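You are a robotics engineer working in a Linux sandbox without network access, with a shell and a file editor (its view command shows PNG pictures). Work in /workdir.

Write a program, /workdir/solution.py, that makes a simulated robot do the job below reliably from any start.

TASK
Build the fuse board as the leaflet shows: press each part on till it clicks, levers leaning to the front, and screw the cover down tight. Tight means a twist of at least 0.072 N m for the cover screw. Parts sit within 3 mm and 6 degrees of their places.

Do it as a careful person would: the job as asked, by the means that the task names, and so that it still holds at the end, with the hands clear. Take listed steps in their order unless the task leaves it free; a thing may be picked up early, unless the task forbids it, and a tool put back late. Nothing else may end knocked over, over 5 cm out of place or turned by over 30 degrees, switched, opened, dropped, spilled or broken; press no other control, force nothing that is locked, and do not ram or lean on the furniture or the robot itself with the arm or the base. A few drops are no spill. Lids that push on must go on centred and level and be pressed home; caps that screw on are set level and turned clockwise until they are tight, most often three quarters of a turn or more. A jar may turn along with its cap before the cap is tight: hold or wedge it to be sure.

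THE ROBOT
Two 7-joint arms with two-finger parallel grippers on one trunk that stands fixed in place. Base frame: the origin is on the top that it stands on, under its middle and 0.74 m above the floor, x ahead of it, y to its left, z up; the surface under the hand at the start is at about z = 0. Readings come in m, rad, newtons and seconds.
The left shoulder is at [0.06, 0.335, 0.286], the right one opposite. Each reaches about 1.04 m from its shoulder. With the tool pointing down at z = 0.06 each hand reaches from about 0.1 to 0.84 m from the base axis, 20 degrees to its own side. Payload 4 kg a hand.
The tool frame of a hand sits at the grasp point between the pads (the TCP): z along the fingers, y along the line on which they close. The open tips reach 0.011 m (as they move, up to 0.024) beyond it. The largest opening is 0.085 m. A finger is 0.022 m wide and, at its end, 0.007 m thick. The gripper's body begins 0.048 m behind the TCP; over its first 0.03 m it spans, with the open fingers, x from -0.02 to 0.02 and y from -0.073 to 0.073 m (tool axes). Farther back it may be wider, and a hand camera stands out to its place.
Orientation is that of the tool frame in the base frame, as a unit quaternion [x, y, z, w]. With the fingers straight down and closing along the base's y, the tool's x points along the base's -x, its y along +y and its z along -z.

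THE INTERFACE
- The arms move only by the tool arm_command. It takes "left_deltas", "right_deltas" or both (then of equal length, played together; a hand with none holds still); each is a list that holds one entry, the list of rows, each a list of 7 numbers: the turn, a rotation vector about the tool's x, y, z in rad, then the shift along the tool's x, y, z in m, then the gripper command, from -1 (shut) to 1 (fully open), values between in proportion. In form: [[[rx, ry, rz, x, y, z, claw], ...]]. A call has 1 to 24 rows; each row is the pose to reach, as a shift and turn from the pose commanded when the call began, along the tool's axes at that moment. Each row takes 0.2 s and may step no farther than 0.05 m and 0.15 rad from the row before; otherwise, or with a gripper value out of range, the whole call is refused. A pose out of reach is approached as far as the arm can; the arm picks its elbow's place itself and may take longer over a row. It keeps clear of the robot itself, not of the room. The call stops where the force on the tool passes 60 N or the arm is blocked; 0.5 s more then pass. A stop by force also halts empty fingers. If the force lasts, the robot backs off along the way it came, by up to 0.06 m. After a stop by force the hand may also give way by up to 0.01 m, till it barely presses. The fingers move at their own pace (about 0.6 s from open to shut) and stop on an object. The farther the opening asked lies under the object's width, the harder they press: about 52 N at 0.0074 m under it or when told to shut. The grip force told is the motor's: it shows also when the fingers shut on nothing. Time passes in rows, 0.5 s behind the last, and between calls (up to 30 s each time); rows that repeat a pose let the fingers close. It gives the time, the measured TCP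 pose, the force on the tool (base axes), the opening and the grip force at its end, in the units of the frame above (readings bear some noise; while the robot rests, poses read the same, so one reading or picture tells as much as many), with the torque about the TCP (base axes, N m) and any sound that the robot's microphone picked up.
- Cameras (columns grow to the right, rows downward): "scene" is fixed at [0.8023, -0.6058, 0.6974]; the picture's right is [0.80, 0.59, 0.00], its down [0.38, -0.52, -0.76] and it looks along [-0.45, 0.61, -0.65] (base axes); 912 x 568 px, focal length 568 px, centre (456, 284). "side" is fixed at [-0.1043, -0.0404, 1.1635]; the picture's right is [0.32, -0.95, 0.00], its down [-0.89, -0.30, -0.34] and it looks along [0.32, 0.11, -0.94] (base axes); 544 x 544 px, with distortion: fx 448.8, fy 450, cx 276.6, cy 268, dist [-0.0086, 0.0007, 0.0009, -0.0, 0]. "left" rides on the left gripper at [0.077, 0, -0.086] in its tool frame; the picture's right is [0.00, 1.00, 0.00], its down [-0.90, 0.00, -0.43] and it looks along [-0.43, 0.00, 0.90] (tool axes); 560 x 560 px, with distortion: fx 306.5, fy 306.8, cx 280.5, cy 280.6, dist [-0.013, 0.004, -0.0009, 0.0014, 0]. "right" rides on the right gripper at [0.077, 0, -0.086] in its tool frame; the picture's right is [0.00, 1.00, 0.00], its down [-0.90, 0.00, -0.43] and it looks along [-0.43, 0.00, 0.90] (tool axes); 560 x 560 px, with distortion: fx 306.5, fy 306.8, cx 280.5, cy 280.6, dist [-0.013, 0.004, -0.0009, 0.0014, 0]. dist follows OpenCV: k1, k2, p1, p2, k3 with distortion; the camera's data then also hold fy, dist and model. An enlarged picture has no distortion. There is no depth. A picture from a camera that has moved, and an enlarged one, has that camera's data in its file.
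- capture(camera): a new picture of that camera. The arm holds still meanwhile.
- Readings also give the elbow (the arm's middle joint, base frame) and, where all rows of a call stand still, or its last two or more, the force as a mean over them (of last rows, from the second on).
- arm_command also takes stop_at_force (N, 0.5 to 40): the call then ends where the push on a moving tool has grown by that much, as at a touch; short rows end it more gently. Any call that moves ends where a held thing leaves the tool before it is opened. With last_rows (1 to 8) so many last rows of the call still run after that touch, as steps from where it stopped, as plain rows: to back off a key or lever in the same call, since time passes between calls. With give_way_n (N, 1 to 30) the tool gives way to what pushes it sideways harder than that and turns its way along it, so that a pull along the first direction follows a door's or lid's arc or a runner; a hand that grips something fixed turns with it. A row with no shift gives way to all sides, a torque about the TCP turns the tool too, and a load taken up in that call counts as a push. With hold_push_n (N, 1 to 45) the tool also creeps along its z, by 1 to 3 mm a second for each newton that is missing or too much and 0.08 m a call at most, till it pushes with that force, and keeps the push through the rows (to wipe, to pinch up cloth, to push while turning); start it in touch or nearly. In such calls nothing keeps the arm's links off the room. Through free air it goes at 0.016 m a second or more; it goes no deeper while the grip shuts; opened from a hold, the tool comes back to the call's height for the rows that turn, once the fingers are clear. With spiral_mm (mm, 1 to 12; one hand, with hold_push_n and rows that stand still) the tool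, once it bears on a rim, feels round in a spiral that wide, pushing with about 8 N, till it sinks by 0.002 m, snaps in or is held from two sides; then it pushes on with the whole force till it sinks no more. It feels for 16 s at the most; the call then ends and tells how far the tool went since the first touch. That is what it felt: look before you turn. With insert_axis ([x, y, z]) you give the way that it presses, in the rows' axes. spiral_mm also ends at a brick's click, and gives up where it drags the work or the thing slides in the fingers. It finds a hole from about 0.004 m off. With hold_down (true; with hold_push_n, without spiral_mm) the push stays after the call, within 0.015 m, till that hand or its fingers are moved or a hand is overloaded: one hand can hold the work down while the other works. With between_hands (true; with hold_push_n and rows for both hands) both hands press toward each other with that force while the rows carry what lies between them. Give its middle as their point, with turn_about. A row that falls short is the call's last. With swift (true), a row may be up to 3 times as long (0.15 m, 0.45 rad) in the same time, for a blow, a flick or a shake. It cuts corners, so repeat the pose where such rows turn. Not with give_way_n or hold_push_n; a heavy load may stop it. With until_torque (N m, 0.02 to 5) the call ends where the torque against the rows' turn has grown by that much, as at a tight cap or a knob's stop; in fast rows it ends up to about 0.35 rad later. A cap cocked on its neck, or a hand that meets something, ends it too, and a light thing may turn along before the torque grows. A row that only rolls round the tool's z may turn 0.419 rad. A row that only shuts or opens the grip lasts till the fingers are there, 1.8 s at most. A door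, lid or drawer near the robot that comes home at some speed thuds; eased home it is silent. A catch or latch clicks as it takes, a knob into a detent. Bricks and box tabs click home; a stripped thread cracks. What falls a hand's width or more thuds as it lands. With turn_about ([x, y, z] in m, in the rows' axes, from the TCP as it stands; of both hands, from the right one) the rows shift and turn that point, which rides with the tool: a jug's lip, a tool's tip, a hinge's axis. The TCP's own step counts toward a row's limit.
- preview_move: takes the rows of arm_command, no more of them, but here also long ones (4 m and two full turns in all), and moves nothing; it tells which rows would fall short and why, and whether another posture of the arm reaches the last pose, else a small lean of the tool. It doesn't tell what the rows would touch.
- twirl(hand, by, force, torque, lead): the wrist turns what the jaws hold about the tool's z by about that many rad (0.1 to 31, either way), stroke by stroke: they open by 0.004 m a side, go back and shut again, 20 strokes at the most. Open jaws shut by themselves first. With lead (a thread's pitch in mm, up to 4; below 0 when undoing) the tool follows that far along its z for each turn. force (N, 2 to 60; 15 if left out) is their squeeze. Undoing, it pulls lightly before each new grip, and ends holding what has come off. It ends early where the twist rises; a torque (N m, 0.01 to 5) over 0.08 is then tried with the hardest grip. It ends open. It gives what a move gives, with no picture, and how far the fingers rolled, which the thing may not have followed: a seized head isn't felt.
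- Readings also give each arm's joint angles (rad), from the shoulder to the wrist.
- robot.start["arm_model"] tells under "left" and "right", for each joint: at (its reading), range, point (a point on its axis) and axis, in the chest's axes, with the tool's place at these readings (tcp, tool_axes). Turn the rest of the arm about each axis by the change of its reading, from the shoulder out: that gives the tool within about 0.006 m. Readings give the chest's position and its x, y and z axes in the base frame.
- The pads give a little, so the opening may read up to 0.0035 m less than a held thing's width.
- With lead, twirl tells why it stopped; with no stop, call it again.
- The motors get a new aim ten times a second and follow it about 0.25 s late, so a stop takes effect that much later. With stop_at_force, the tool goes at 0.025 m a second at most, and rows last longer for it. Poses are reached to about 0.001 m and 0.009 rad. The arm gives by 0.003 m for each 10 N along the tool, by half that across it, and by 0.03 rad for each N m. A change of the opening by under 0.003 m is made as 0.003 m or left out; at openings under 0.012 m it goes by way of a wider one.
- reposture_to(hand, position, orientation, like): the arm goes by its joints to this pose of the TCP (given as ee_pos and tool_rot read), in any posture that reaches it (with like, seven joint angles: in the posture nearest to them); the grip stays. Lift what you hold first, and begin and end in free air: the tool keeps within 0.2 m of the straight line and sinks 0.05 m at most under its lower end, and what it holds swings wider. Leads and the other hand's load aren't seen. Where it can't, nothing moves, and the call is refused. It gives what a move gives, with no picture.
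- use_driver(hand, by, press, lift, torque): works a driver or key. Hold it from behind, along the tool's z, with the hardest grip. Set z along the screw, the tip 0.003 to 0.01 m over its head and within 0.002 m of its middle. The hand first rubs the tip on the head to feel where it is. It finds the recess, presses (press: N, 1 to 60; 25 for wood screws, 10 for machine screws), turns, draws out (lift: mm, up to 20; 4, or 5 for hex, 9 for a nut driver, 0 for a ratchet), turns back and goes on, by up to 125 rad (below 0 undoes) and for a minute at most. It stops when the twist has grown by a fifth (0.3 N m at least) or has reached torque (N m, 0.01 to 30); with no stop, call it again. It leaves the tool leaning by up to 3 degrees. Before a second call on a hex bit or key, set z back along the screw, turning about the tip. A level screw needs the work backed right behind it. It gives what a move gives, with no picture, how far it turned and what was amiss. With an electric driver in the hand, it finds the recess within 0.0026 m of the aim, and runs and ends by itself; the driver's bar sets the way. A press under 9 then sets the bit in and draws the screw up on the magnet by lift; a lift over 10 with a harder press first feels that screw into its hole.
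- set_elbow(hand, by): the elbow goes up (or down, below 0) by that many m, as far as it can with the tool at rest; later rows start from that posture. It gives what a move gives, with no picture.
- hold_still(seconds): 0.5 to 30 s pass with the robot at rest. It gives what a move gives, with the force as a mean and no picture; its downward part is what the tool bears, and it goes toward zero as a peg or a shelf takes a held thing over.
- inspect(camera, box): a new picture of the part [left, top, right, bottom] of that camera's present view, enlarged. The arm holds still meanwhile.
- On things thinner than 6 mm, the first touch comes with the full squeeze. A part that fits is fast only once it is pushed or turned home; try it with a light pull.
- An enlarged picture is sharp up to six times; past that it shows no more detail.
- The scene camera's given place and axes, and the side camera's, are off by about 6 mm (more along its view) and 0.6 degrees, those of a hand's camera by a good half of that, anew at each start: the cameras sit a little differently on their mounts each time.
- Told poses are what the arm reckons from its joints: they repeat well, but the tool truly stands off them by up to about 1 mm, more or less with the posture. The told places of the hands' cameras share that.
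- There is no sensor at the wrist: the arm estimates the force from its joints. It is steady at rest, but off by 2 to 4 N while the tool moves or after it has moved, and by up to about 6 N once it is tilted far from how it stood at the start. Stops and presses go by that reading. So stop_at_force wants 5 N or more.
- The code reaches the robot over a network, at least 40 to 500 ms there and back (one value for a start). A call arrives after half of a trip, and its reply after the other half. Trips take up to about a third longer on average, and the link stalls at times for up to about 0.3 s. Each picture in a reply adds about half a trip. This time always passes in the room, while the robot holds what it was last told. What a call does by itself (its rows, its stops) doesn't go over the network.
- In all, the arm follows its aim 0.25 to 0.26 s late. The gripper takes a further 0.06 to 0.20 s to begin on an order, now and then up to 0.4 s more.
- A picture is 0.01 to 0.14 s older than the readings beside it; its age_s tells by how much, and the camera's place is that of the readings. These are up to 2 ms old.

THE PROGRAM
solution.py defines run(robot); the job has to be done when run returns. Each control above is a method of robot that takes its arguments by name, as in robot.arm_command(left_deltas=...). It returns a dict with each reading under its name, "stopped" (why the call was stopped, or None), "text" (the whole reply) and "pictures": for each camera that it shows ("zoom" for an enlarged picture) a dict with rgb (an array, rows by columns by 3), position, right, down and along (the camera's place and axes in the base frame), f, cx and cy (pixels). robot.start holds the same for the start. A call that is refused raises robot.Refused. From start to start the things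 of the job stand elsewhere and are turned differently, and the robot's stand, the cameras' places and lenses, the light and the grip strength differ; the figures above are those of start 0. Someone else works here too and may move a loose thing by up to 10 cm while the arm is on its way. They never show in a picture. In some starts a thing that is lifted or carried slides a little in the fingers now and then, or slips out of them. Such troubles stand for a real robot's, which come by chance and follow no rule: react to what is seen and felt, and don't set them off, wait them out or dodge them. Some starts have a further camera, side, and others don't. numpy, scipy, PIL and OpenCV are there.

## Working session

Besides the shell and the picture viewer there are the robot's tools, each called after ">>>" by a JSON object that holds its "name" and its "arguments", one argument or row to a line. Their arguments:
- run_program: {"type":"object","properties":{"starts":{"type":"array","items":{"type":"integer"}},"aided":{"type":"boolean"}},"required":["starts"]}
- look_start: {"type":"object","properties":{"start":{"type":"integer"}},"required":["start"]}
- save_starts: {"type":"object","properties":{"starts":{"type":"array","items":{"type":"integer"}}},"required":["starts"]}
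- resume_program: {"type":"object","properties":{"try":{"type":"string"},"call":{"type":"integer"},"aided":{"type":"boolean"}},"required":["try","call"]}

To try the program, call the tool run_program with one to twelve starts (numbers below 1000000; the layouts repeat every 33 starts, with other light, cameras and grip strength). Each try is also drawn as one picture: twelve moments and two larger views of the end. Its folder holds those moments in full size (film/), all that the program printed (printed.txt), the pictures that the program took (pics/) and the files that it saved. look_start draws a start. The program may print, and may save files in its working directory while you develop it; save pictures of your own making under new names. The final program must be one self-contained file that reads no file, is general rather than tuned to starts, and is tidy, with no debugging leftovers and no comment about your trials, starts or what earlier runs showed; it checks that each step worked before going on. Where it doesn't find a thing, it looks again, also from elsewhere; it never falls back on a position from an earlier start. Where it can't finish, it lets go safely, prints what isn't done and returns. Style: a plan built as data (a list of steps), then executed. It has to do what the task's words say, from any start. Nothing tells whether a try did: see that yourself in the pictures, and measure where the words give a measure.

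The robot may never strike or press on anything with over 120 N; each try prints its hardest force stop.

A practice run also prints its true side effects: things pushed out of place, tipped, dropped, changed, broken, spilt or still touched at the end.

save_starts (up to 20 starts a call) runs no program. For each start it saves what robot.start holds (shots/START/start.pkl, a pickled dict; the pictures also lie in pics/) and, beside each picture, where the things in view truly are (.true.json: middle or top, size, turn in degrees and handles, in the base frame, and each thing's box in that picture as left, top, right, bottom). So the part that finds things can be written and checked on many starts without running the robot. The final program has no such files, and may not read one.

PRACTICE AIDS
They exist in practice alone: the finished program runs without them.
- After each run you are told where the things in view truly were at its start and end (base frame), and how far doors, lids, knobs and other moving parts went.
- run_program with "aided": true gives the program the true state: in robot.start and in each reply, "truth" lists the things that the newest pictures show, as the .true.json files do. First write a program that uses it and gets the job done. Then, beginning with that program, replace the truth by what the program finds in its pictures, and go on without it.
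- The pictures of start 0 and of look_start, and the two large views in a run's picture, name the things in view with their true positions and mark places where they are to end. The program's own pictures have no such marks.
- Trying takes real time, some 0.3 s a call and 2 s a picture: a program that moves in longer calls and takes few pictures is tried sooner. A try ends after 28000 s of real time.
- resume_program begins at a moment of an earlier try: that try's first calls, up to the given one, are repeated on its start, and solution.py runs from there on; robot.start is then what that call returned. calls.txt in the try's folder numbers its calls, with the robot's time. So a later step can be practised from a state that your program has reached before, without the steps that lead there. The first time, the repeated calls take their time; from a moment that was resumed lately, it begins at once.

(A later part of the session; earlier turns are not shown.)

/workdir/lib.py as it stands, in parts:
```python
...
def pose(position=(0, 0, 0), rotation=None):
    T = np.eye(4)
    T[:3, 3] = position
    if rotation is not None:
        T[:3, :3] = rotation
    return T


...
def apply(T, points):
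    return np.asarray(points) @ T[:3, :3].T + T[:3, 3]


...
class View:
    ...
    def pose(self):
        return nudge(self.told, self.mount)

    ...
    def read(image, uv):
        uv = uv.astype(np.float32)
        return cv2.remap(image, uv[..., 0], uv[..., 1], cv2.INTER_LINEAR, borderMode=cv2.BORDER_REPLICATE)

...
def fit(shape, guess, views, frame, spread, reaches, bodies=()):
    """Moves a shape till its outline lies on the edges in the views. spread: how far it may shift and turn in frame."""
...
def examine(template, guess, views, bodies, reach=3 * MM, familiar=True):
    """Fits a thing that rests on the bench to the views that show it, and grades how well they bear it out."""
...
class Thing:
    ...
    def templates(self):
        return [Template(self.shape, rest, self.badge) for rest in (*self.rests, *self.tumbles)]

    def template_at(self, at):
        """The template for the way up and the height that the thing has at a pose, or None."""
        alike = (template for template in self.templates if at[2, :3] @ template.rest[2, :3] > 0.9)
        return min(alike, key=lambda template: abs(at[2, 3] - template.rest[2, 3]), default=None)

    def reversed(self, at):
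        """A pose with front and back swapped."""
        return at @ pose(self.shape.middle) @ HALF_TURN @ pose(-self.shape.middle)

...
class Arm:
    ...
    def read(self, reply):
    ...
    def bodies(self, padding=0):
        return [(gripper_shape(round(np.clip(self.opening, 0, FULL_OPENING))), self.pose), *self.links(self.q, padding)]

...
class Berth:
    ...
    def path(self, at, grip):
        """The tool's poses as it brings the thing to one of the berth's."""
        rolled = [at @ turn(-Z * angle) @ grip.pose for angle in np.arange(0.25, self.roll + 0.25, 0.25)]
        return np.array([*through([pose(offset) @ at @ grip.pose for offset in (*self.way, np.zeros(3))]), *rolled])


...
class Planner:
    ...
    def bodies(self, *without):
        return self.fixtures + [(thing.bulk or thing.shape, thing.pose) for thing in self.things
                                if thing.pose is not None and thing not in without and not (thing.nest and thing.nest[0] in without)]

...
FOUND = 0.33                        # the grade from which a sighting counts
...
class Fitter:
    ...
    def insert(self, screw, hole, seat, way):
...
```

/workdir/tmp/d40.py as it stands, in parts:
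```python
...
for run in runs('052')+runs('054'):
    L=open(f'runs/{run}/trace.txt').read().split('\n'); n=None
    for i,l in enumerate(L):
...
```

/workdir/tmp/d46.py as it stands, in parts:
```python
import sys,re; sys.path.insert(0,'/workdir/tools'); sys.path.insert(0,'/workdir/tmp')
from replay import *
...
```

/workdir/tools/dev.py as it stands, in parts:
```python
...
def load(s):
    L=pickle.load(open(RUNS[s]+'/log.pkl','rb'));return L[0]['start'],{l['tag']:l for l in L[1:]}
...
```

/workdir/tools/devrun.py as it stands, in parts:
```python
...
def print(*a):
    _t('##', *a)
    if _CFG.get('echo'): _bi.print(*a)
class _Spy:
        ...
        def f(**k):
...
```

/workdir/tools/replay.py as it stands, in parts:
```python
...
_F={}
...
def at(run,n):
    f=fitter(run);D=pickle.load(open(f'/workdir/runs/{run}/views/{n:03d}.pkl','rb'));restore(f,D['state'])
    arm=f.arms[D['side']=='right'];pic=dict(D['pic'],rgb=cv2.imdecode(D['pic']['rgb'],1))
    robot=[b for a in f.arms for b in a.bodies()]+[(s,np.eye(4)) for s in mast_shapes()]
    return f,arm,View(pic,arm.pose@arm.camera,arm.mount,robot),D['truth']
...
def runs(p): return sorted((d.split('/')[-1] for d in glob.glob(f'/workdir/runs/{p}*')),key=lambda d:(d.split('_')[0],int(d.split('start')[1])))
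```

```bash
cd /workdir && python tools/build.py >/dev/null; cat tools/build.py; cat tools/devrun.py | head -150; ls runs | awk -F_ '{print $1}' | uniq -c | tail -15; du -sh runs; df -h . | tail -1
```

```text
import glob,sys
src=''.join(open(f).read() for f in sorted(glob.glob('/workdir/src/*.py')))
open('/workdir/lib.py','w').write(src)
if len(sys.argv)>1: open('/workdir/solution.py','w').write(src+''.join(open(f).read() for f in sys.argv[1:] if f!='final'))


# ================================================================ development harness
import pickle as _pk, time as _tm, os as _os, sys as _sys, traceback as _tb, builtins as _bi, resource as _rs
_CFG = eval(open('/workdir/tmp/cfg.txt').read())
_LOG = open('trace.txt', 'w'); _ST = dict(calls=0, t=0.0, pic=None, truth={}, fitter=None); _VIEWS = []
np.set_printoptions(precision=1, suppress=True, linewidth=200)
def _t(*a): _bi.print(f"[{_ST['calls']} {_ST['t']:.0f}s]", *a, file=_LOG, flush=True)
def print(*a):
    _t('##', *a)
    if _CFG.get('echo'): _bi.print(*a)
class _Spy:
    def __init__(s, r): s.r, s.Refused, s.start = r, r.Refused, r.start
    def __getattr__(s, n):
        def f(**k):
            _ST['calls'] += 1
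            if _ST['calls'] > _CFG.get('maxcalls', 1e9): raise ZeroDivisionError('maxcalls')
            o = getattr(s.r, n)(**k); _ST['t'] = o.get('time_s', _ST['t'])
            for t in o.get('truth') or []: _ST['truth'][t['name']] = t
            side = k.get('hand') or k.get('camera') or ('left' if 'left_deltas' in k else 'right')
            if side not in ('left', 'right'): return o
            _ST.setdefault('tz', []).append(o.get(side + '_wrist_torque', [0] * 3)[2])
            rows = k.get(side + '_deltas', [[]])[0]
            extra = [l for l in o['text'].split('\n') if not l.startswith(('left_', 'right_', 'chest', 'time_s', 'left j', 'right j'))]
            if n not in ('capture', 'inspect'):
                _t(' ', side[0], n.replace('arm_command', 'mv'), len(rows), {a: b for a, b in k.items() if a not in ('left_deltas', 'right_deltas', 'hand', 'position', 'orientation', 'like')} or '',
                   np.array(o[side + '_ee_pos']) * 1000, 'F', np.array(o[side + '_ft_force']), 'op %.1f' % (o[side + '_opening'] * 1000), 'g', o[side + '_gripper_force'], *(['Tz %.2f' % o[side + '_wrist_torque'][2]] if 'hold_push_n' in k else []),
                   *(['q', np.array(o[side + '_joint angles'])] if len(rows) > 6 and not k.get('stop_at_force') or not rows else []), *extra)
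            return o
        return f
def _wrap(cls, name, after):
    old = getattr(cls, name)
    def new(self, *a, **k):
        t = _tm.process_time(); r = old(self, *a, **k); after(self, r, _tm.process_time() - t, *a, **k); return r
    setattr(cls, name, new)
def _state(f):
    return dict(things={t.name: (t.pose, t.loose, t.seen and (t.seen.grade, next(i for i, x in enumerate(t.templates) if x is t.seen.template), t.seen.shown), t.nest is not None, t.home, t.sockets) for t in f.planner.things},
                arms=[(a.mount.copy(), a.load and a.load.name, a.grip and vars(a.grip), a.claw, a.pose, a.q, a.opening) for a in f.arms], bench=f.planner.bench,
                fix=[(s.vertices, T) for s, T in f.planner.fixtures[2:]], calls=_ST['calls'], extra={k: v for k, v in vars(f).items() if isinstance(v, (dict, set)) and k != 'things'})
def _restore(f, S):
    for t in f.planner.things:
        t.pose, t.loose, s, nest, t.home, t.sockets = S['things'][t.name]; t.nest = t.nest if nest else None
        t.seen = s and Sighting(s[0], t.pose, t.templates[s[1]], s[2])
    for a, (m, load, grip, claw, *_) in zip(f.arms, S['arms']):
        a.mount[:] = m; a.claw = claw; a.load = load and f.things[load]; a.grip = grip and Grip(**grip)
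    f.planner.bench = S['bench']; f.planner.fixtures += [(Shape([('', v)]), T) for v, T in S['fix']]; _ST['calls'] = S['calls']; vars(f).update(S.get('extra', {}))
def _looked(self, v, dt, arm, *a, **k):
    _t('  look', arm.side, len(_VIEWS)); _VIEWS.append(0)
    pic = dict(v.picture, rgb=cv2.imencode('.png', v.picture['rgb'])[1])
    _pk.dump(dict(pic=pic, side=arm.side, state=_state(_ST['fitter']), truth=dict(_ST['truth'])), open('views/%03d.pkl' % (len(_VIEWS) - 1), 'wb'))
def _found(self, r, dt, things, *a, **k): _t('  find %.1fs' % dt, *[f"{t.name}:{t.seen.grade:.2f}@{t.middle * 1000}" if t in r else t.name + ':NONE' for t in things])
def _sensed(self, r, dt, arm, *a, **k):
    near = min(arm.load.grips, key=lambda g: np.dot(gap(g.pose, arm.grip.pose), (1, .03))); D = inv(near.pose @ shift(z=.02)) @ arm.grip.pose @ shift(z=.02)
    _t('  in hand %.1fs' % dt, arm.load.name, 'support %.2f' % r, D[:3, 3] * 1000, rotvec(D) / DEG)
_wrap(Scout, 'look', _looked); _wrap(Scout, 'find', _found); _wrap(Scout, 'sense_load', _sensed)
_wrap(Scout, 'anchor', lambda s, r, dt, v, t: _ST.setdefault('anch', []).append('None' if r is None else str((apply(r, t.middle) - t.middle) @ t.pose[:3, :3] * 1000)))
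_oldinit = Landing.__init__
def _init(self, *a, **k): _ST['L'] = self; _oldinit(self, *a, **k); _t('  helper', self.helper and (self.helper.side, (self.helper.pose[:3, 2] @ self.target[:3, :3]).round(1)))
Landing.__init__ = _init
def _gauged(s, r, dt, holder, views, anchor):
    thing = holder.load
    T = _ST['L'].target if 'L' in _ST else thing.pose; B = s.box.pose[:3, :3]; tr = _ST['truth'].get(_TN.get(thing.name, thing.name))
    _t('  gauge' if holder else '## seat', '%.2f' % r.support, (r.pose - T)[:3, 3] @ B * 1000, rotvec(r.pose @ inv(T)) @ B / DEG, 'anch', *_ST.pop('anch', []),
       *(['true', (tr['centre'] - apply(T, thing.shape.middle)) @ B * 1000] if tr else []))
_TN = {'green bar': 'green terminal bar', 'blue bar': 'blue terminal bar', 'isolator': 'main isolator', 'blank': 'blank module', 'cover': 'fuse board cover', 'screwdriver': 'green screwdriver'}
_wrap(Scout, 'gauge', _gauged)
def _seated(s, r, dt):
    B = s.scout.box.pose[:3, :3]; tr = _ST['truth'].get('fuse board cover')
    _t('## seat', (s.thing.pose - s.target)[:3, 3] @ B * 1000, rotvec(s.thing.pose @ inv(s.target)) @ B / DEG, *(['true', (tr['centre'] - apply(s.target, s.thing.shape.middle)) @ B * 1000] if tr else []))
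_wrap(Landing, 'check_seat', _seated)
_wrap(Landing, 'touch', lambda s, r, dt, *a: _t('## touched' if s.thing.name == 'cover' else '  touched', '%.1f' % (s.height * 1000)))
_wrap(Scout, 'sight', lambda s, r, dt, t, v, sp, *a: sp[2] == 0 and _t('  sight', t.name, '%.2f' % r.support))
_wrap(Scout, 'centre', lambda s, r, dt, *a: _t('  centre', r[0][:3, 3] * 1000, '%.2f' % r[1]))
_wrap(Winder, 'stroke', lambda s, r, dt, *a: _t('  stroke %.0f' % (r[0] / DEG), r[1], 'seats', len(s.seats), 'tip', (s.tip - s.head) * 1000, 'head', round((s.head[2] - s.top) * 1000, 1), 'recess', (s.recess() - s.head)[:2] * 1000))
_wrap(Winder, 'push', lambda s, r, dt, n: n > 2 and _t('  landed', (s.tip - s.head) * 1000))
_wrap(Winder, 'wind', lambda s, r, dt, *a: _t('## wound', len(s.twists), 'max %.2f' % (max(_ST['tz'][-4:]) - np.median(s.twists))))
_wrap(Scout, 'calibrate', lambda s, r, dt, *a: _t('  cal', s.box.pose[:2, 3] * 1000, *[a.mount * 1000 for a in s.planner.arms]))
_wrap(Planner, 'route', lambda s, r, dt, *a: (r is None or dt > 1.5) and _t('  route %.1fs' % dt, 'NONE' if r is None else len(r)))
_wrap(Hands, 'approach', lambda s, r, dt, *a: _t('  approach %.1fs' % dt, r and (r[0].side, r[1].width, round(r[1].cost, 2), round(math.degrees(math.acos(min(1, -r[0].pose[2, 2])))))))
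_DROP = dict(_CFG.get('drop', {}))
def _drop(arm):
    name = arm.load.name; _DROP[name] -= 1
    if _ST['start'] in _CFG.get('aside', ()):
        pl = _ST['fitter'].planner; rng = np.random.default_rng(_ST['start'] + _ST['calls'])
        for _ in range(30):
            goal = shift(*rng.normal(0, 0.06, 2), 0.03) @ arm.pose
            if gap(goal, arm.pose)[0] > 0.06 and _ST['fitter'].pilot.drive(arm, goal): break
    if _ST['start'] in _CFG.get('near', ()):
        rng = np.random.default_rng(_ST['start'] + _ST['calls']); a = rng.uniform(0, 6.28); r = rng.uniform(0.003, 0.010)
        arm.play([shift(r * math.cos(a), r * math.sin(a), 0) @ arm.pose])
    arm.set_claw(arm.opening + 8); arm.set_claw(0)
    raise Snag(f'INJECTED drop of {name}')
_oldcheck = Hands.check_load
def _check(self, arm):
    if _DROP.get(arm.load.name, 0) > 0 and _sys._getframe(1).f_code.co_name == (lambda d: d.get(_ST['start'], 'pick') if isinstance(d, dict) else d)(_CFG.get('dropat', 'pick')): _drop(arm)
    return _oldcheck(self, arm)
Hands.check_load = _check
_carry = carry_out
def run(robot):
    _os.makedirs('views', exist_ok=True); t0 = _tm.time(); spy = _Spy(robot); first = 0; start = _ST['start'] = int(_os.getcwd().split('start')[-1])
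    if 'resume' in _CFG:
        d, first = _CFG['resume']; spy.start = {**_pk.load(open(f'/workdir/runs/{d}/start.pkl', 'rb')), **{k: v for k, v in robot.start.items() if k != 'pictures'}}
    _pk.dump(_pk.load(open(f'/workdir/runs/{d}/start.pkl', 'rb')) if first else dict(robot.start), open('start.pkl', 'wb'))
    f = _ST['fitter'] = Fitter(spy, make_things()); plan = make_plan(); snags = 0
    if first:
        o = _pk.load(open('start.pkl', 'rb'))
        for a in f.arms: a.camera = Arm(type('R', (), dict(start=o)), a.side).camera
        _restore(f, _pk.load(open(f'/workdir/runs/{d}/state{first}.pkl', 'rb')))
    try:
        if 'exp' in _CFG: return experiment(f, robot)
        for i, (label, action, arguments) in enumerate(plan):
            if i < first: continue
            _pk.dump(_state(f), open(f'state{i}.pkl', 'wb'))
            if i not in _CFG.get('steps', range(99)): continue
            if i >= _CFG.get('until', 99): break
            print('STEP', i, label); _carry(f, action, arguments)
        _t('## END')
    except Stuck as e:
        _t('## STUCK', e); _bi.print('STUCK', e)
        if hasattr(f, 'give_up'): f.give_up()
    except Exception: _t('## CRASH', _tb.format_exc()); _bi.print('CRASH')
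    _t('## cpu %.0f wall %.0f mem %d' % (_tm.process_time(), _tm.time() - t0, _rs.getrusage(0).ru_maxrss // 1024))
      1 045
      8 046
      9 047
      9 048
      9 049
     10 050
     10 051
     10 052
      6 053
      6 054
      8 055
      1 056
      1 057
      9 058
     10 059
16G	runs
/dev/vda        252G   18G   64G  22% /
```

```bash
cd /workdir && cat > tmp/d47.py <<'EOF'
import sys,re; sys.path.insert(0,'/workdir/tools')
from replay import *
import replay
rows=[]
for run in [r for p in sys.argv[2:] for r in runs(p)]:
    L=open(f'runs/{run}/trace.txt').read().split('\n')
    for i,l in enumerate(L):
        if ' look ' not in l: continue
        n=int(l.split()[-1])
        if n<14: continue
        nxt=' '.join(x for x in L[i+1:i+4] if ' find ' in x and x.startswith(l.split()[0]))
        if not nxt: continue
        try: f,arm,v,T=at(run,n)
        except Exception as e: continue
        if v.focal[0]>400: continue
        for t in f.planner.things:
            if t.name+':' not in nxt or t.pose is None or t.seen is None or t.small or not t.loose: continue
            if not t.template_at(t.reversed(t.pose)): continue
            B=f.planner.bodies(t)
            e=examine(t.seen.template,t.pose,[v],B,2*t.seen.template.cell)
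            if e.grade<FOUND or e.shown<0.4: continue
            out=[]
            for P in (e.pose,t.reversed(e.pose)):
                tp=t.template_at(P)
                s=examine(tp,P,[v],B,familiar=False); fam=examine(tp,P,[v],B)
                sup=fit(t.shape,P,[v],pose(apply(P,t.shape.middle)),np.array([.003,.003,0,0,0,.003/t.shape.radius]),(.003,.0015),B).support
                out+=[s.grade,fam.grade,sup]
            rows.append((run,n,t.name,t.templates.index(t.seen.template),t.seen.grade,*out))
    replay._F.clear()
    pickle.dump(rows,open(sys.argv[1],'wb'))
print(len(rows))
EOF
(timeout 560 python tmp/d47.py tmp/rev_a.pkl 059 051 > tmp/rev_a.txt 2>&1 &) ; timeout 560 python tmp/d47.py tmp/rev_b.pkl 052 049 048; sleep 5; cat tmp/rev_a.txt
```

```text
753
215
```

```bash
cd /workdir && cat > tmp/d48.py <<'EOF'
import pickle,numpy as np
R=pickle.load(open('tmp/rev_a.pkl','rb'))+pickle.load(open('tmp/rev_b.pkl','rb'))
import collections
by=collections.defaultdict(list)
for r in R: by[(r[2] if 'breaker' not in r[2] else 'breaker',r[3])].append(r)
for k,v in sorted(by.items()):
    a=np.array([r[4:] for r in v]); dg=a[:,1]-a[:,4]; ds=a[:,3]-a[:,6]; df=a[:,2]-a[:,5]
    print(k,len(v),'dgrade',np.percentile(dg,[0,5,50]).round(2),'dfam',np.percentile(df,[0,5,50]).round(2),'dsup',np.percentile(ds,[0,5,50]).round(2))
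print()
for r in R:
    if r[2] in ('earth leakage trip','isolator','surge module','blank') or 'breaker' in r[2]:
        if r[5]-r[8]<0.03 and (r[3]>0 or r[2]!='blank') or r[7]-r[10]<-0.03: print(r[:4],np.round(r[4:],2))
EOF
python tmp/d48.py
```

```text
('blank', 0) 209 dgrade [-0.32 -0.04  0.46] dfam [-0.37 -0.04  0.16] dsup [-0.02  0.01  0.02]
('blank', 4) 2 dgrade [-0.17 -0.16 -0.05] dfam [-0.1  -0.09 -0.03] dsup [-0.  0.  0.]
('breaker', 0) 272 dgrade [-0.12  0.11  0.4 ] dfam [0.04 0.15 0.26] dsup [0.06 0.08 0.12]
('breaker', 1) 3 dgrade [0.02 0.07 0.52] dfam [0.04 0.09 0.52] dsup [0.02 0.03 0.04]
('busbar', 0) 93 dgrade [0.26 0.37 0.51] dfam [0.17 0.35 0.45] dsup [0.22 0.28 0.38]
('cover', 0) 42 dgrade [0.31 0.42 0.57] dfam [0.25 0.31 0.38] dsup [0.22 0.24 0.3 ]
('earth leakage trip', 0) 38 dgrade [0.22 0.33 0.53] dfam [0.08 0.19 0.32] dsup [0.06 0.1  0.15]
('earth leakage trip', 1) 88 dgrade [-0.21 -0.09  0.41] dfam [-0.04 -0.02  0.3 ] dsup [-0.04 -0.02  0.1 ]
('earth leakage trip', 2) 5 dgrade [-0.3  -0.29 -0.29] dfam [-0.3  -0.29 -0.29] dsup [-0.18 -0.18 -0.17]
('isolator', 0) 38 dgrade [0.31 0.34 0.45] dfam [0.17 0.24 0.29] dsup [0.11 0.12 0.17]
('isolator', 1) 129 dgrade [-0.01  0.01  0.47] dfam [-0.01  0.01  0.39] dsup [-0.01  0.02  0.09]
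('surge module', 0) 46 dgrade [0.09 0.29 0.39] dfam [0.15 0.16 0.22] dsup [0.03 0.06 0.07]
('surge module', 1) 1 dgrade [0.28 0.28 0.28] dfam [0.08 0.08 0.08] dsup [0.03 0.03 0.03]
('surge module', 2) 2 dgrade [-0.27 -0.24 -0.  ] dfam [-0.16 -0.15 -0.02] dsup [-0.01 -0.01 -0.01]

('059_start413', 69, 'earth leakage trip', 1) [0.57 0.42 0.67 0.8  0.42 0.68 0.81]
('059_start413', 73, 'earth leakage trip', 1) [0.79 0.45 0.71 0.84 0.45 0.72 0.87]
('059_start413', 76, 'earth leakage trip', 1) [0.71 0.42 0.68 0.83 0.44 0.7  0.84]
('059_start414', 56, 'earth leakage trip', 1) [0.71 0.26 0.5  0.76 0.47 0.47 0.68]
('059_start414', 57, 'earth leakage trip', 2) [0.47 0.48 0.48 0.6  0.77 0.77 0.77]
('059_start414', 58, 'earth leakage trip', 1) [0.77 0.29 0.51 0.78 0.47 0.48 0.66]
('059_start414', 59, 'earth leakage trip', 2) [0.48 0.46 0.46 0.59 0.75 0.75 0.76]
('059_start414', 60, 'earth leakage trip', 1) [0.75 0.33 0.5  0.76 0.48 0.48 0.67]
('059_start414', 61, 'earth leakage trip', 2) [0.48 0.46 0.46 0.58 0.75 0.75 0.75]
('059_start414', 62, 'earth leakage trip', 1) [0.75 0.35 0.5  0.76 0.47 0.47 0.67]
('059_start414', 63, 'earth leakage trip', 2) [0.47 0.47 0.47 0.59 0.76 0.76 0.76]
('059_start414', 64, 'earth leakage trip', 1) [0.76 0.29 0.51 0.77 0.48 0.48 0.67]
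('059_start414', 65, 'earth leakage trip', 2) [0.48 0.49 0.49 0.6  0.77 0.77 0.78]
('059_start415', 32, 'isolator', 1) [0.67 0.5  0.78 0.91 0.48 0.76 0.92]
('059_start415', 35, 'isolator', 1) [0.78 0.45 0.73 0.92 0.43 0.71 0.92]
('059_start416', 32, 'isolator', 1) [0.61 0.4  0.64 0.77 0.4  0.63 0.74]
('059_start416', 36, 'isolator', 1) [0.64 0.39 0.62 0.74 0.39 0.61 0.71]
('059_start416', 40, 'isolator', 1) [0.6  0.41 0.65 0.77 0.4  0.64 0.74]
('059_start416', 44, 'isolator', 1) [0.64 0.4  0.64 0.77 0.4  0.63 0.74]
('059_start416', 48, 'isolator', 1) [0.62 0.41 0.66 0.78 0.41 0.65 0.75]
('059_start416', 52, 'isolator', 1) [0.73 0.39 0.62 0.74 0.39 0.62 0.71]
('059_start416', 56, 'isolator', 1) [0.75 0.39 0.63 0.74 0.39 0.61 0.71]
('059_start416', 59, 'isolator', 1) [0.63 0.39 0.63 0.76 0.37 0.6  0.73]
('059_start416', 105, 'grey breaker', 0) [0.72 0.08 0.43 0.77 0.09 0.29 0.64]
('059_start418', 70, 'purple breaker', 1) [0.71 0.5  0.79 0.89 0.48 0.75 0.85]
('052_start204', 62, 'surge module', 2) [0.43 0.44 0.63 0.89 0.71 0.79 0.9 ]
('052_start204', 111, 'grey breaker', 0) [0.63 0.09 0.45 0.8  0.09 0.25 0.69]
('052_start314', 61, 'earth leakage trip', 1) [0.58 0.49 0.77 0.89 0.5  0.79 0.9 ]
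('052_start314', 64, 'earth leakage trip', 1) [0.77 0.46 0.72 0.85 0.48 0.75 0.87]
('049_start1', 87, 'grey breaker', 0) [0.66 0.14 0.44 0.76 0.14 0.36 0.63]
('049_start8', 75, 'blue breaker', 0) [0.54 0.24 0.59 0.79 0.24 0.39 0.64]
('049_start8', 78, 'blue breaker', 0) [0.59 0.23 0.57 0.76 0.26 0.4  0.66]
('049_start8', 84, 'grey breaker', 0) [0.49 0.09 0.47 0.84 0.09 0.26 0.73]
('049_start9', 56, 'earth leakage trip', 1) [0.51 0.45 0.71 0.81 0.47 0.73 0.83]
('049_start9', 59, 'earth leakage trip', 1) [0.7  0.46 0.71 0.81 0.48 0.75 0.85]
('049_start27', 68, 'earth leakage trip', 1) [0.83 0.14 0.46 0.72 0.17 0.39 0.61]
('049_start103', 40, 'isolator', 1) [0.54 0.48 0.74 0.85 0.48 0.75 0.87]
('049_start103', 43, 'isolator', 1) [0.75 0.49 0.77 0.87 0.5  0.78 0.89]
('049_start103', 70, 'earth leakage trip', 1) [0.58 0.5  0.78 0.89 0.48 0.75 0.85]
('049_start103', 73, 'earth leakage trip', 1) [0.78 0.5  0.78 0.89 0.48 0.75 0.86]
('048_start27', 365, 'blank', 4) [0.55 0.33 0.4  0.51 0.5  0.5  0.51]
('048_start27', 373, 'isolator', 1) [0.75 0.5  0.79 0.9  0.48 0.75 0.84]
('048_start27', 400, 'earth leakage trip', 1) [0.79 0.46 0.72 0.89 0.45 0.7  0.85]
('048_start28', 39, 'isolator', 1) [0.76 0.47 0.73 0.83 0.46 0.71 0.81]
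('048_start28', 43, 'isolator', 1) [0.74 0.48 0.75 0.85 0.47 0.73 0.83]
('048_start28', 47, 'isolator', 1) [0.74 0.48 0.76 0.86 0.46 0.72 0.82]
('048_start28', 127, 'green breaker', 0) [0.6  0.26 0.51 0.68 0.38 0.38 0.59]
('048_start29', 36, 'isolator', 1) [0.71 0.46 0.72 0.82 0.44 0.69 0.78]
('048_start29', 39, 'isolator', 1) [0.72 0.51 0.8  0.92 0.49 0.76 0.88]
```

```bash
cd /workdir && cat >> tmp/d48.py <<'EOF'
print()
for r in R:
    dg,df,ds=r[5]-r[8],r[6]-r[9],r[7]-r[10]
    if abs(dg)>0.08 and df*np.sign(dg)<0.05 or r[2]=='blank' and dg<0: print(r[:4],np.round(r[4:],2),'|',np.round([dg,df,ds],2))
EOF
python tmp/d48.py | tail -n +68
```

```text
('059_start414', 58, 'earth leakage trip', 1) [0.77 0.29 0.51 0.78 0.47 0.48 0.66] | [-0.18  0.03  0.12]
('059_start414', 60, 'earth leakage trip', 1) [0.75 0.33 0.5  0.76 0.48 0.48 0.67] | [-0.15  0.02  0.1 ]
('059_start414', 62, 'earth leakage trip', 1) [0.75 0.35 0.5  0.76 0.47 0.47 0.67] | [-0.12  0.03  0.09]
('059_start414', 64, 'earth leakage trip', 1) [0.76 0.29 0.51 0.77 0.48 0.48 0.67] | [-0.18  0.03  0.1 ]
('052_start204', 144, 'blank', 0) [0.71 0.57 0.57 0.85 0.33 0.56 0.83] | [0.24 0.02 0.02]
('048_start26', 124, 'blank', 0) [0.82 0.34 0.61 0.83 0.64 0.64 0.86] | [-0.3  -0.03 -0.02]
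('048_start26', 125, 'blank', 0) [0.6  0.35 0.64 0.86 0.67 0.67 0.88] | [-0.32 -0.03 -0.02]
('048_start26', 209, 'blank', 0) [0.63 0.36 0.36 0.89 0.38 0.73 0.91] | [-0.02 -0.37 -0.02]
('048_start27', 284, 'blank', 4) [0.34 0.52 0.53 0.59 0.44 0.5  0.59] | [0.08 0.03 0.  ]
('048_start27', 298, 'blank', 0) [0.73 0.78 0.78 0.89 0.82 0.82 0.88] | [-0.04 -0.04  0.01]
('048_start27', 302, 'blank', 0) [0.71 0.79 0.79 0.9  0.84 0.84 0.88] | [-0.05 -0.05  0.02]
('048_start27', 306, 'blank', 0) [0.73 0.81 0.81 0.9  0.84 0.84 0.89] | [-0.03 -0.03  0.02]
('048_start27', 310, 'blank', 0) [0.69 0.82 0.82 0.9  0.84 0.84 0.88] | [-0.02 -0.02  0.02]
('048_start27', 314, 'blank', 0) [0.71 0.79 0.79 0.9  0.82 0.82 0.88] | [-0.03 -0.03  0.02]
('048_start27', 318, 'blank', 0) [0.76 0.83 0.83 0.91 0.84 0.84 0.89] | [-0.01 -0.01  0.02]
('048_start27', 322, 'blank', 0) [0.75 0.79 0.79 0.9  0.83 0.83 0.88] | [-0.04 -0.04  0.02]
('048_start27', 326, 'blank', 0) [0.73 0.81 0.81 0.91 0.84 0.84 0.89] | [-0.03 -0.03  0.02]
('048_start27', 330, 'blank', 0) [0.72 0.78 0.78 0.89 0.83 0.83 0.87] | [-0.05 -0.05  0.02]
('048_start27', 334, 'blank', 0) [0.73 0.81 0.81 0.91 0.85 0.85 0.9 ] | [-0.03 -0.03  0.02]
('048_start27', 338, 'blank', 0) [0.73 0.82 0.82 0.91 0.84 0.84 0.89] | [-0.02 -0.02  0.02]
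('048_start27', 342, 'blank', 0) [0.77 0.8  0.8  0.92 0.85 0.85 0.9 ] | [-0.05 -0.05  0.01]
('048_start27', 346, 'blank', 0) [0.72 0.81 0.81 0.91 0.85 0.85 0.9 ] | [-0.05 -0.05  0.02]
('048_start27', 348, 'blank', 0) [0.34 0.81 0.81 0.91 0.85 0.85 0.89] | [-0.04 -0.04  0.02]
('048_start27', 352, 'blank', 0) [0.74 0.82 0.82 0.91 0.85 0.85 0.89] | [-0.03 -0.03  0.02]
('048_start27', 356, 'blank', 0) [0.69 0.81 0.81 0.91 0.84 0.84 0.89] | [-0.03 -0.03  0.02]
('048_start27', 360, 'blank', 0) [0.74 0.81 0.81 0.91 0.85 0.85 0.89] | [-0.04 -0.04  0.01]
('048_start27', 363, 'blank', 0) [0.82 0.81 0.81 0.91 0.85 0.85 0.9 ] | [-0.04 -0.04  0.02]
('048_start27', 365, 'blank', 4) [0.55 0.33 0.4  0.51 0.5  0.5  0.51] | [-0.17 -0.1  -0.  ]
('048_start27', 368, 'blank', 0) [0.72 0.8  0.8  0.91 0.84 0.84 0.89] | [-0.04 -0.04  0.02]
('048_start28', 106, 'grey breaker', 0) [0.67 0.36 0.48 0.79 0.24 0.44 0.67] | [0.12 0.04 0.12]
('048_start28', 127, 'green breaker', 0) [0.6  0.26 0.51 0.68 0.38 0.38 0.59] | [-0.12  0.13  0.09]
```

```bash
cd /workdir && sed -n '/STEP 3/,/STEP 4/p' runs/059_start416/trace.txt | grep -v "mv [0-9]* " | cut -c1-200 | head -120
```

```text
[144 302s] ## STEP 3 press on the isolator
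[149 315s]   approach 0.4s ('left', 50, 2.5, 0)
[150 315s]   look left 32
[150 315s]   find 0.5s isolator:0.65@[144.6   6.9  17.8]
[155 324s]   look left 33
[155 324s]   in hand 0.0s isolator support 0.91 [-0.1 -1.   0. ] [-0.1 -0.2 -0.9]
[161 337s]   look left 34
[161 337s]   find 0.6s isolator:0.85@[145.5   6.1  17.8]
[163 340s]   look left 35
[163 340s]   find 1.4s isolator:0.64@[144.6   6.4  17.8]
[164 345s]   approach 0.3s ('left', 50, 2.5, 0)
[165 345s]   look left 36
[165 345s]   find 0.4s isolator:0.62@[144.6   6.2  17.8]
[170 353s]   look left 37
[170 353s]   in hand 0.0s isolator support 0.90 [-0.8 -1.   0.6] [-0.3 -0.5 -0.6]
[176 366s]   look left 38
[176 366s]   find 0.6s isolator:0.83@[145.4   5.   17.8]
[178 369s]   look left 39
[178 369s]   find 1.3s isolator:0.60@[144.1   5.1  17.8]
[179 374s]   approach 0.3s ('left', 50, 2.5, 0)
[180 374s]   look left 40
[180 374s]   find 0.5s isolator:0.65@[144.6   5.   17.8]
[185 383s]   look left 41
[185 383s]   in hand 0.1s isolator support 0.88 [-0.6 -1.   0.7] [-0.1 -0.5 -1. ]
[191 395s]   look left 42
[191 395s]   find 0.6s isolator:0.82@[145.4   4.4  17.8]
[193 399s]   look left 43
[193 399s]   find 1.2s isolator:0.64@[144.7   4.8  17.8]
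[194 404s]   approach 0.3s ('left', 50, 2.5, 0)
[195 404s]   look left 44
[195 404s]   find 0.5s isolator:0.64@[144.8   4.6  17.8]
[200 412s]   look left 45
[200 412s]   in hand 0.1s isolator support 0.91 [-0.7 -1.  -0.3] [-0.3 -0.3 -0.8]
[206 425s]   look left 46
[206 425s]   find 0.6s isolator:0.84@[145.    4.1  17.8]
[208 429s]   look left 47
[208 429s]   find 1.3s isolator:0.62@[144.1   4.2  17.8]
[209 433s]   approach 0.3s ('left', 50, 2.5, 0)
[210 433s]   look left 48
[210 433s]   find 0.5s isolator:0.66@[144.6   4.   17.8]
[215 442s]   look left 49
[215 442s]   in hand 0.0s isolator support 0.88 [-0.2 -1.  -0.3] [-0.2 -0.3 -1.1]
[221 454s]   look left 50
[221 454s]   find 0.6s isolator:0.83@[145.3   3.3  17.8]
[225 463s]   look left 51
[225 463s]   find 1.2s isolator:0.73@[145.7   3.3  17.8]
[226 468s]   approach 0.3s ('left', 50, 2.5, 0)
[227 468s]   look left 52
[227 468s]   find 0.4s isolator:0.62@[144.5   3.3  17.8]
[232 476s]   look left 53
[232 476s]   in hand 0.0s isolator support 0.90 [-1.  -1.   0.1] [-0.5  0.1 -0.6]
[239 489s]   look left 54
[239 489s]   find 0.5s isolator:0.85@[145.5   2.9  17.8]
[243 498s]   look left 55
[243 498s]   find 1.3s isolator:0.75@[145.6   2.8  17.8]
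[243 498s] ##   the isolator doesn't get into a good grip
[246 505s]   approach 0.3s ('left', 50, 2.5, 0)
[247 505s]   look left 56
[247 505s]   find 0.4s isolator:0.63@[144.4   2.9  17.8]
[252 514s]   look left 57
[252 514s]   in hand 0.0s isolator support 0.90 [ 0.  -1.   0.6] [-0.3  0.2 -0.6]
[254 516s]   look left 58
[254 516s]   in hand 0.0s isolator support 0.90 [-0.1 -0.9  0.6] [-0.5 -0.  -0.6]
[260 525s]   look left 59
[260 525s]   find 0.4s isolator:0.63@[149.4  20.1  17.8]
[263 534s]   l reposture_to 0  [622.4 448.6 535.4] F [ 0.4 -0.9  0.2] op 65.3 g 0.1 q [-0.2  0.2  0.   1.  -0.   1.3  0. ]
[265 539s]   approach 0.3s ('right', 45, 1.44, 30)
[266 539s]   look right 60
[266 539s]   find 0.4s isolator:0.87@[148.7  20.8  17.8]
[271 548s]   look right 61
[271 548s]   in hand 0.0s isolator support 0.86 [0.  0.3 0.4] [0.6 0.4 0.1]
[274 555s]   look right 62
[274 555s]   in hand 0.0s isolator support 0.85 [-0.1  0.2  0.6] [0.7 0.3 0.3]
[280 564s]   look right 63
[280 564s]   find 0.4s isolator:0.80@[149.8  20.5  41. ]
[281 567s]   approach 0.1s ('right', 45, 0.0, 0)
[282 567s]   look right 64
[282 567s]   find 0.2s isolator:0.63@[149.3  20.2  41. ]
[287 575s]   look right 65
[287 575s]   in hand 0.1s isolator support 0.84 [0.2 0.3 0.5] [ 0.1 -0.5 -0. ]
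[290 579s]   look right 66
[290 579s]   in hand 0.1s isolator support 0.85 [0.1 0.2 0.5] [ 0.2 -0.3  0. ]
[290 579s]   route 1.2s NONE
[290 579s]   route 1.3s NONE
[292 588s]   helper ('left', array([ 0.4, -0.6, -0.6]))
[293 588s]   look right 67
[293 588s]   in hand 0.1s isolator support 0.86 [0.1 0.2 0.6] [ 0.2 -0.3  0. ]
[294 588s]   look left 68
[294 588s]   gauge 0.73 [-3.9 -0.5 92.6] [ 0.  -0.4  0. ] anch [ 0.6  0.6 -0.1] [ 0.3 -1.4  1.3] true [-4.4 -0.4 92. ]
[299 596s]   look right 69
[299 596s]   in hand 0.1s isolator support 0.80 [0.  0.2 0.6] [ 0.2 -0.5  0. ]
[300 596s]   look left 70
[300 596s]   gauge 0.76 [-0.4 -0.7 10. ] [-0.2  0.4  0.5] anch [ 0.4  0.3 -0.1] [ 0.4 -1.3  1.1] true [-0.4 -0.4 10. ]
[302 598s]   look right 71
[302 598s]   in hand 0.1s isolator support 0.82 [0.1 0.2 0.6] [ 0.3 -0.4  0. ]
[303 598s]   look left 72
[303 598s]   gauge 0.79 [ 0.3 -0.3 10.7] [ 0.  -0.3  0. ] anch [ 0.5  0.3 -0.3] [ 0.4 -1.3  1.1] true [-0.4 -0.4 10. ]
[304 600s]   touched 6.4
[314 610s] ## STEP 4 press on the surge module
```

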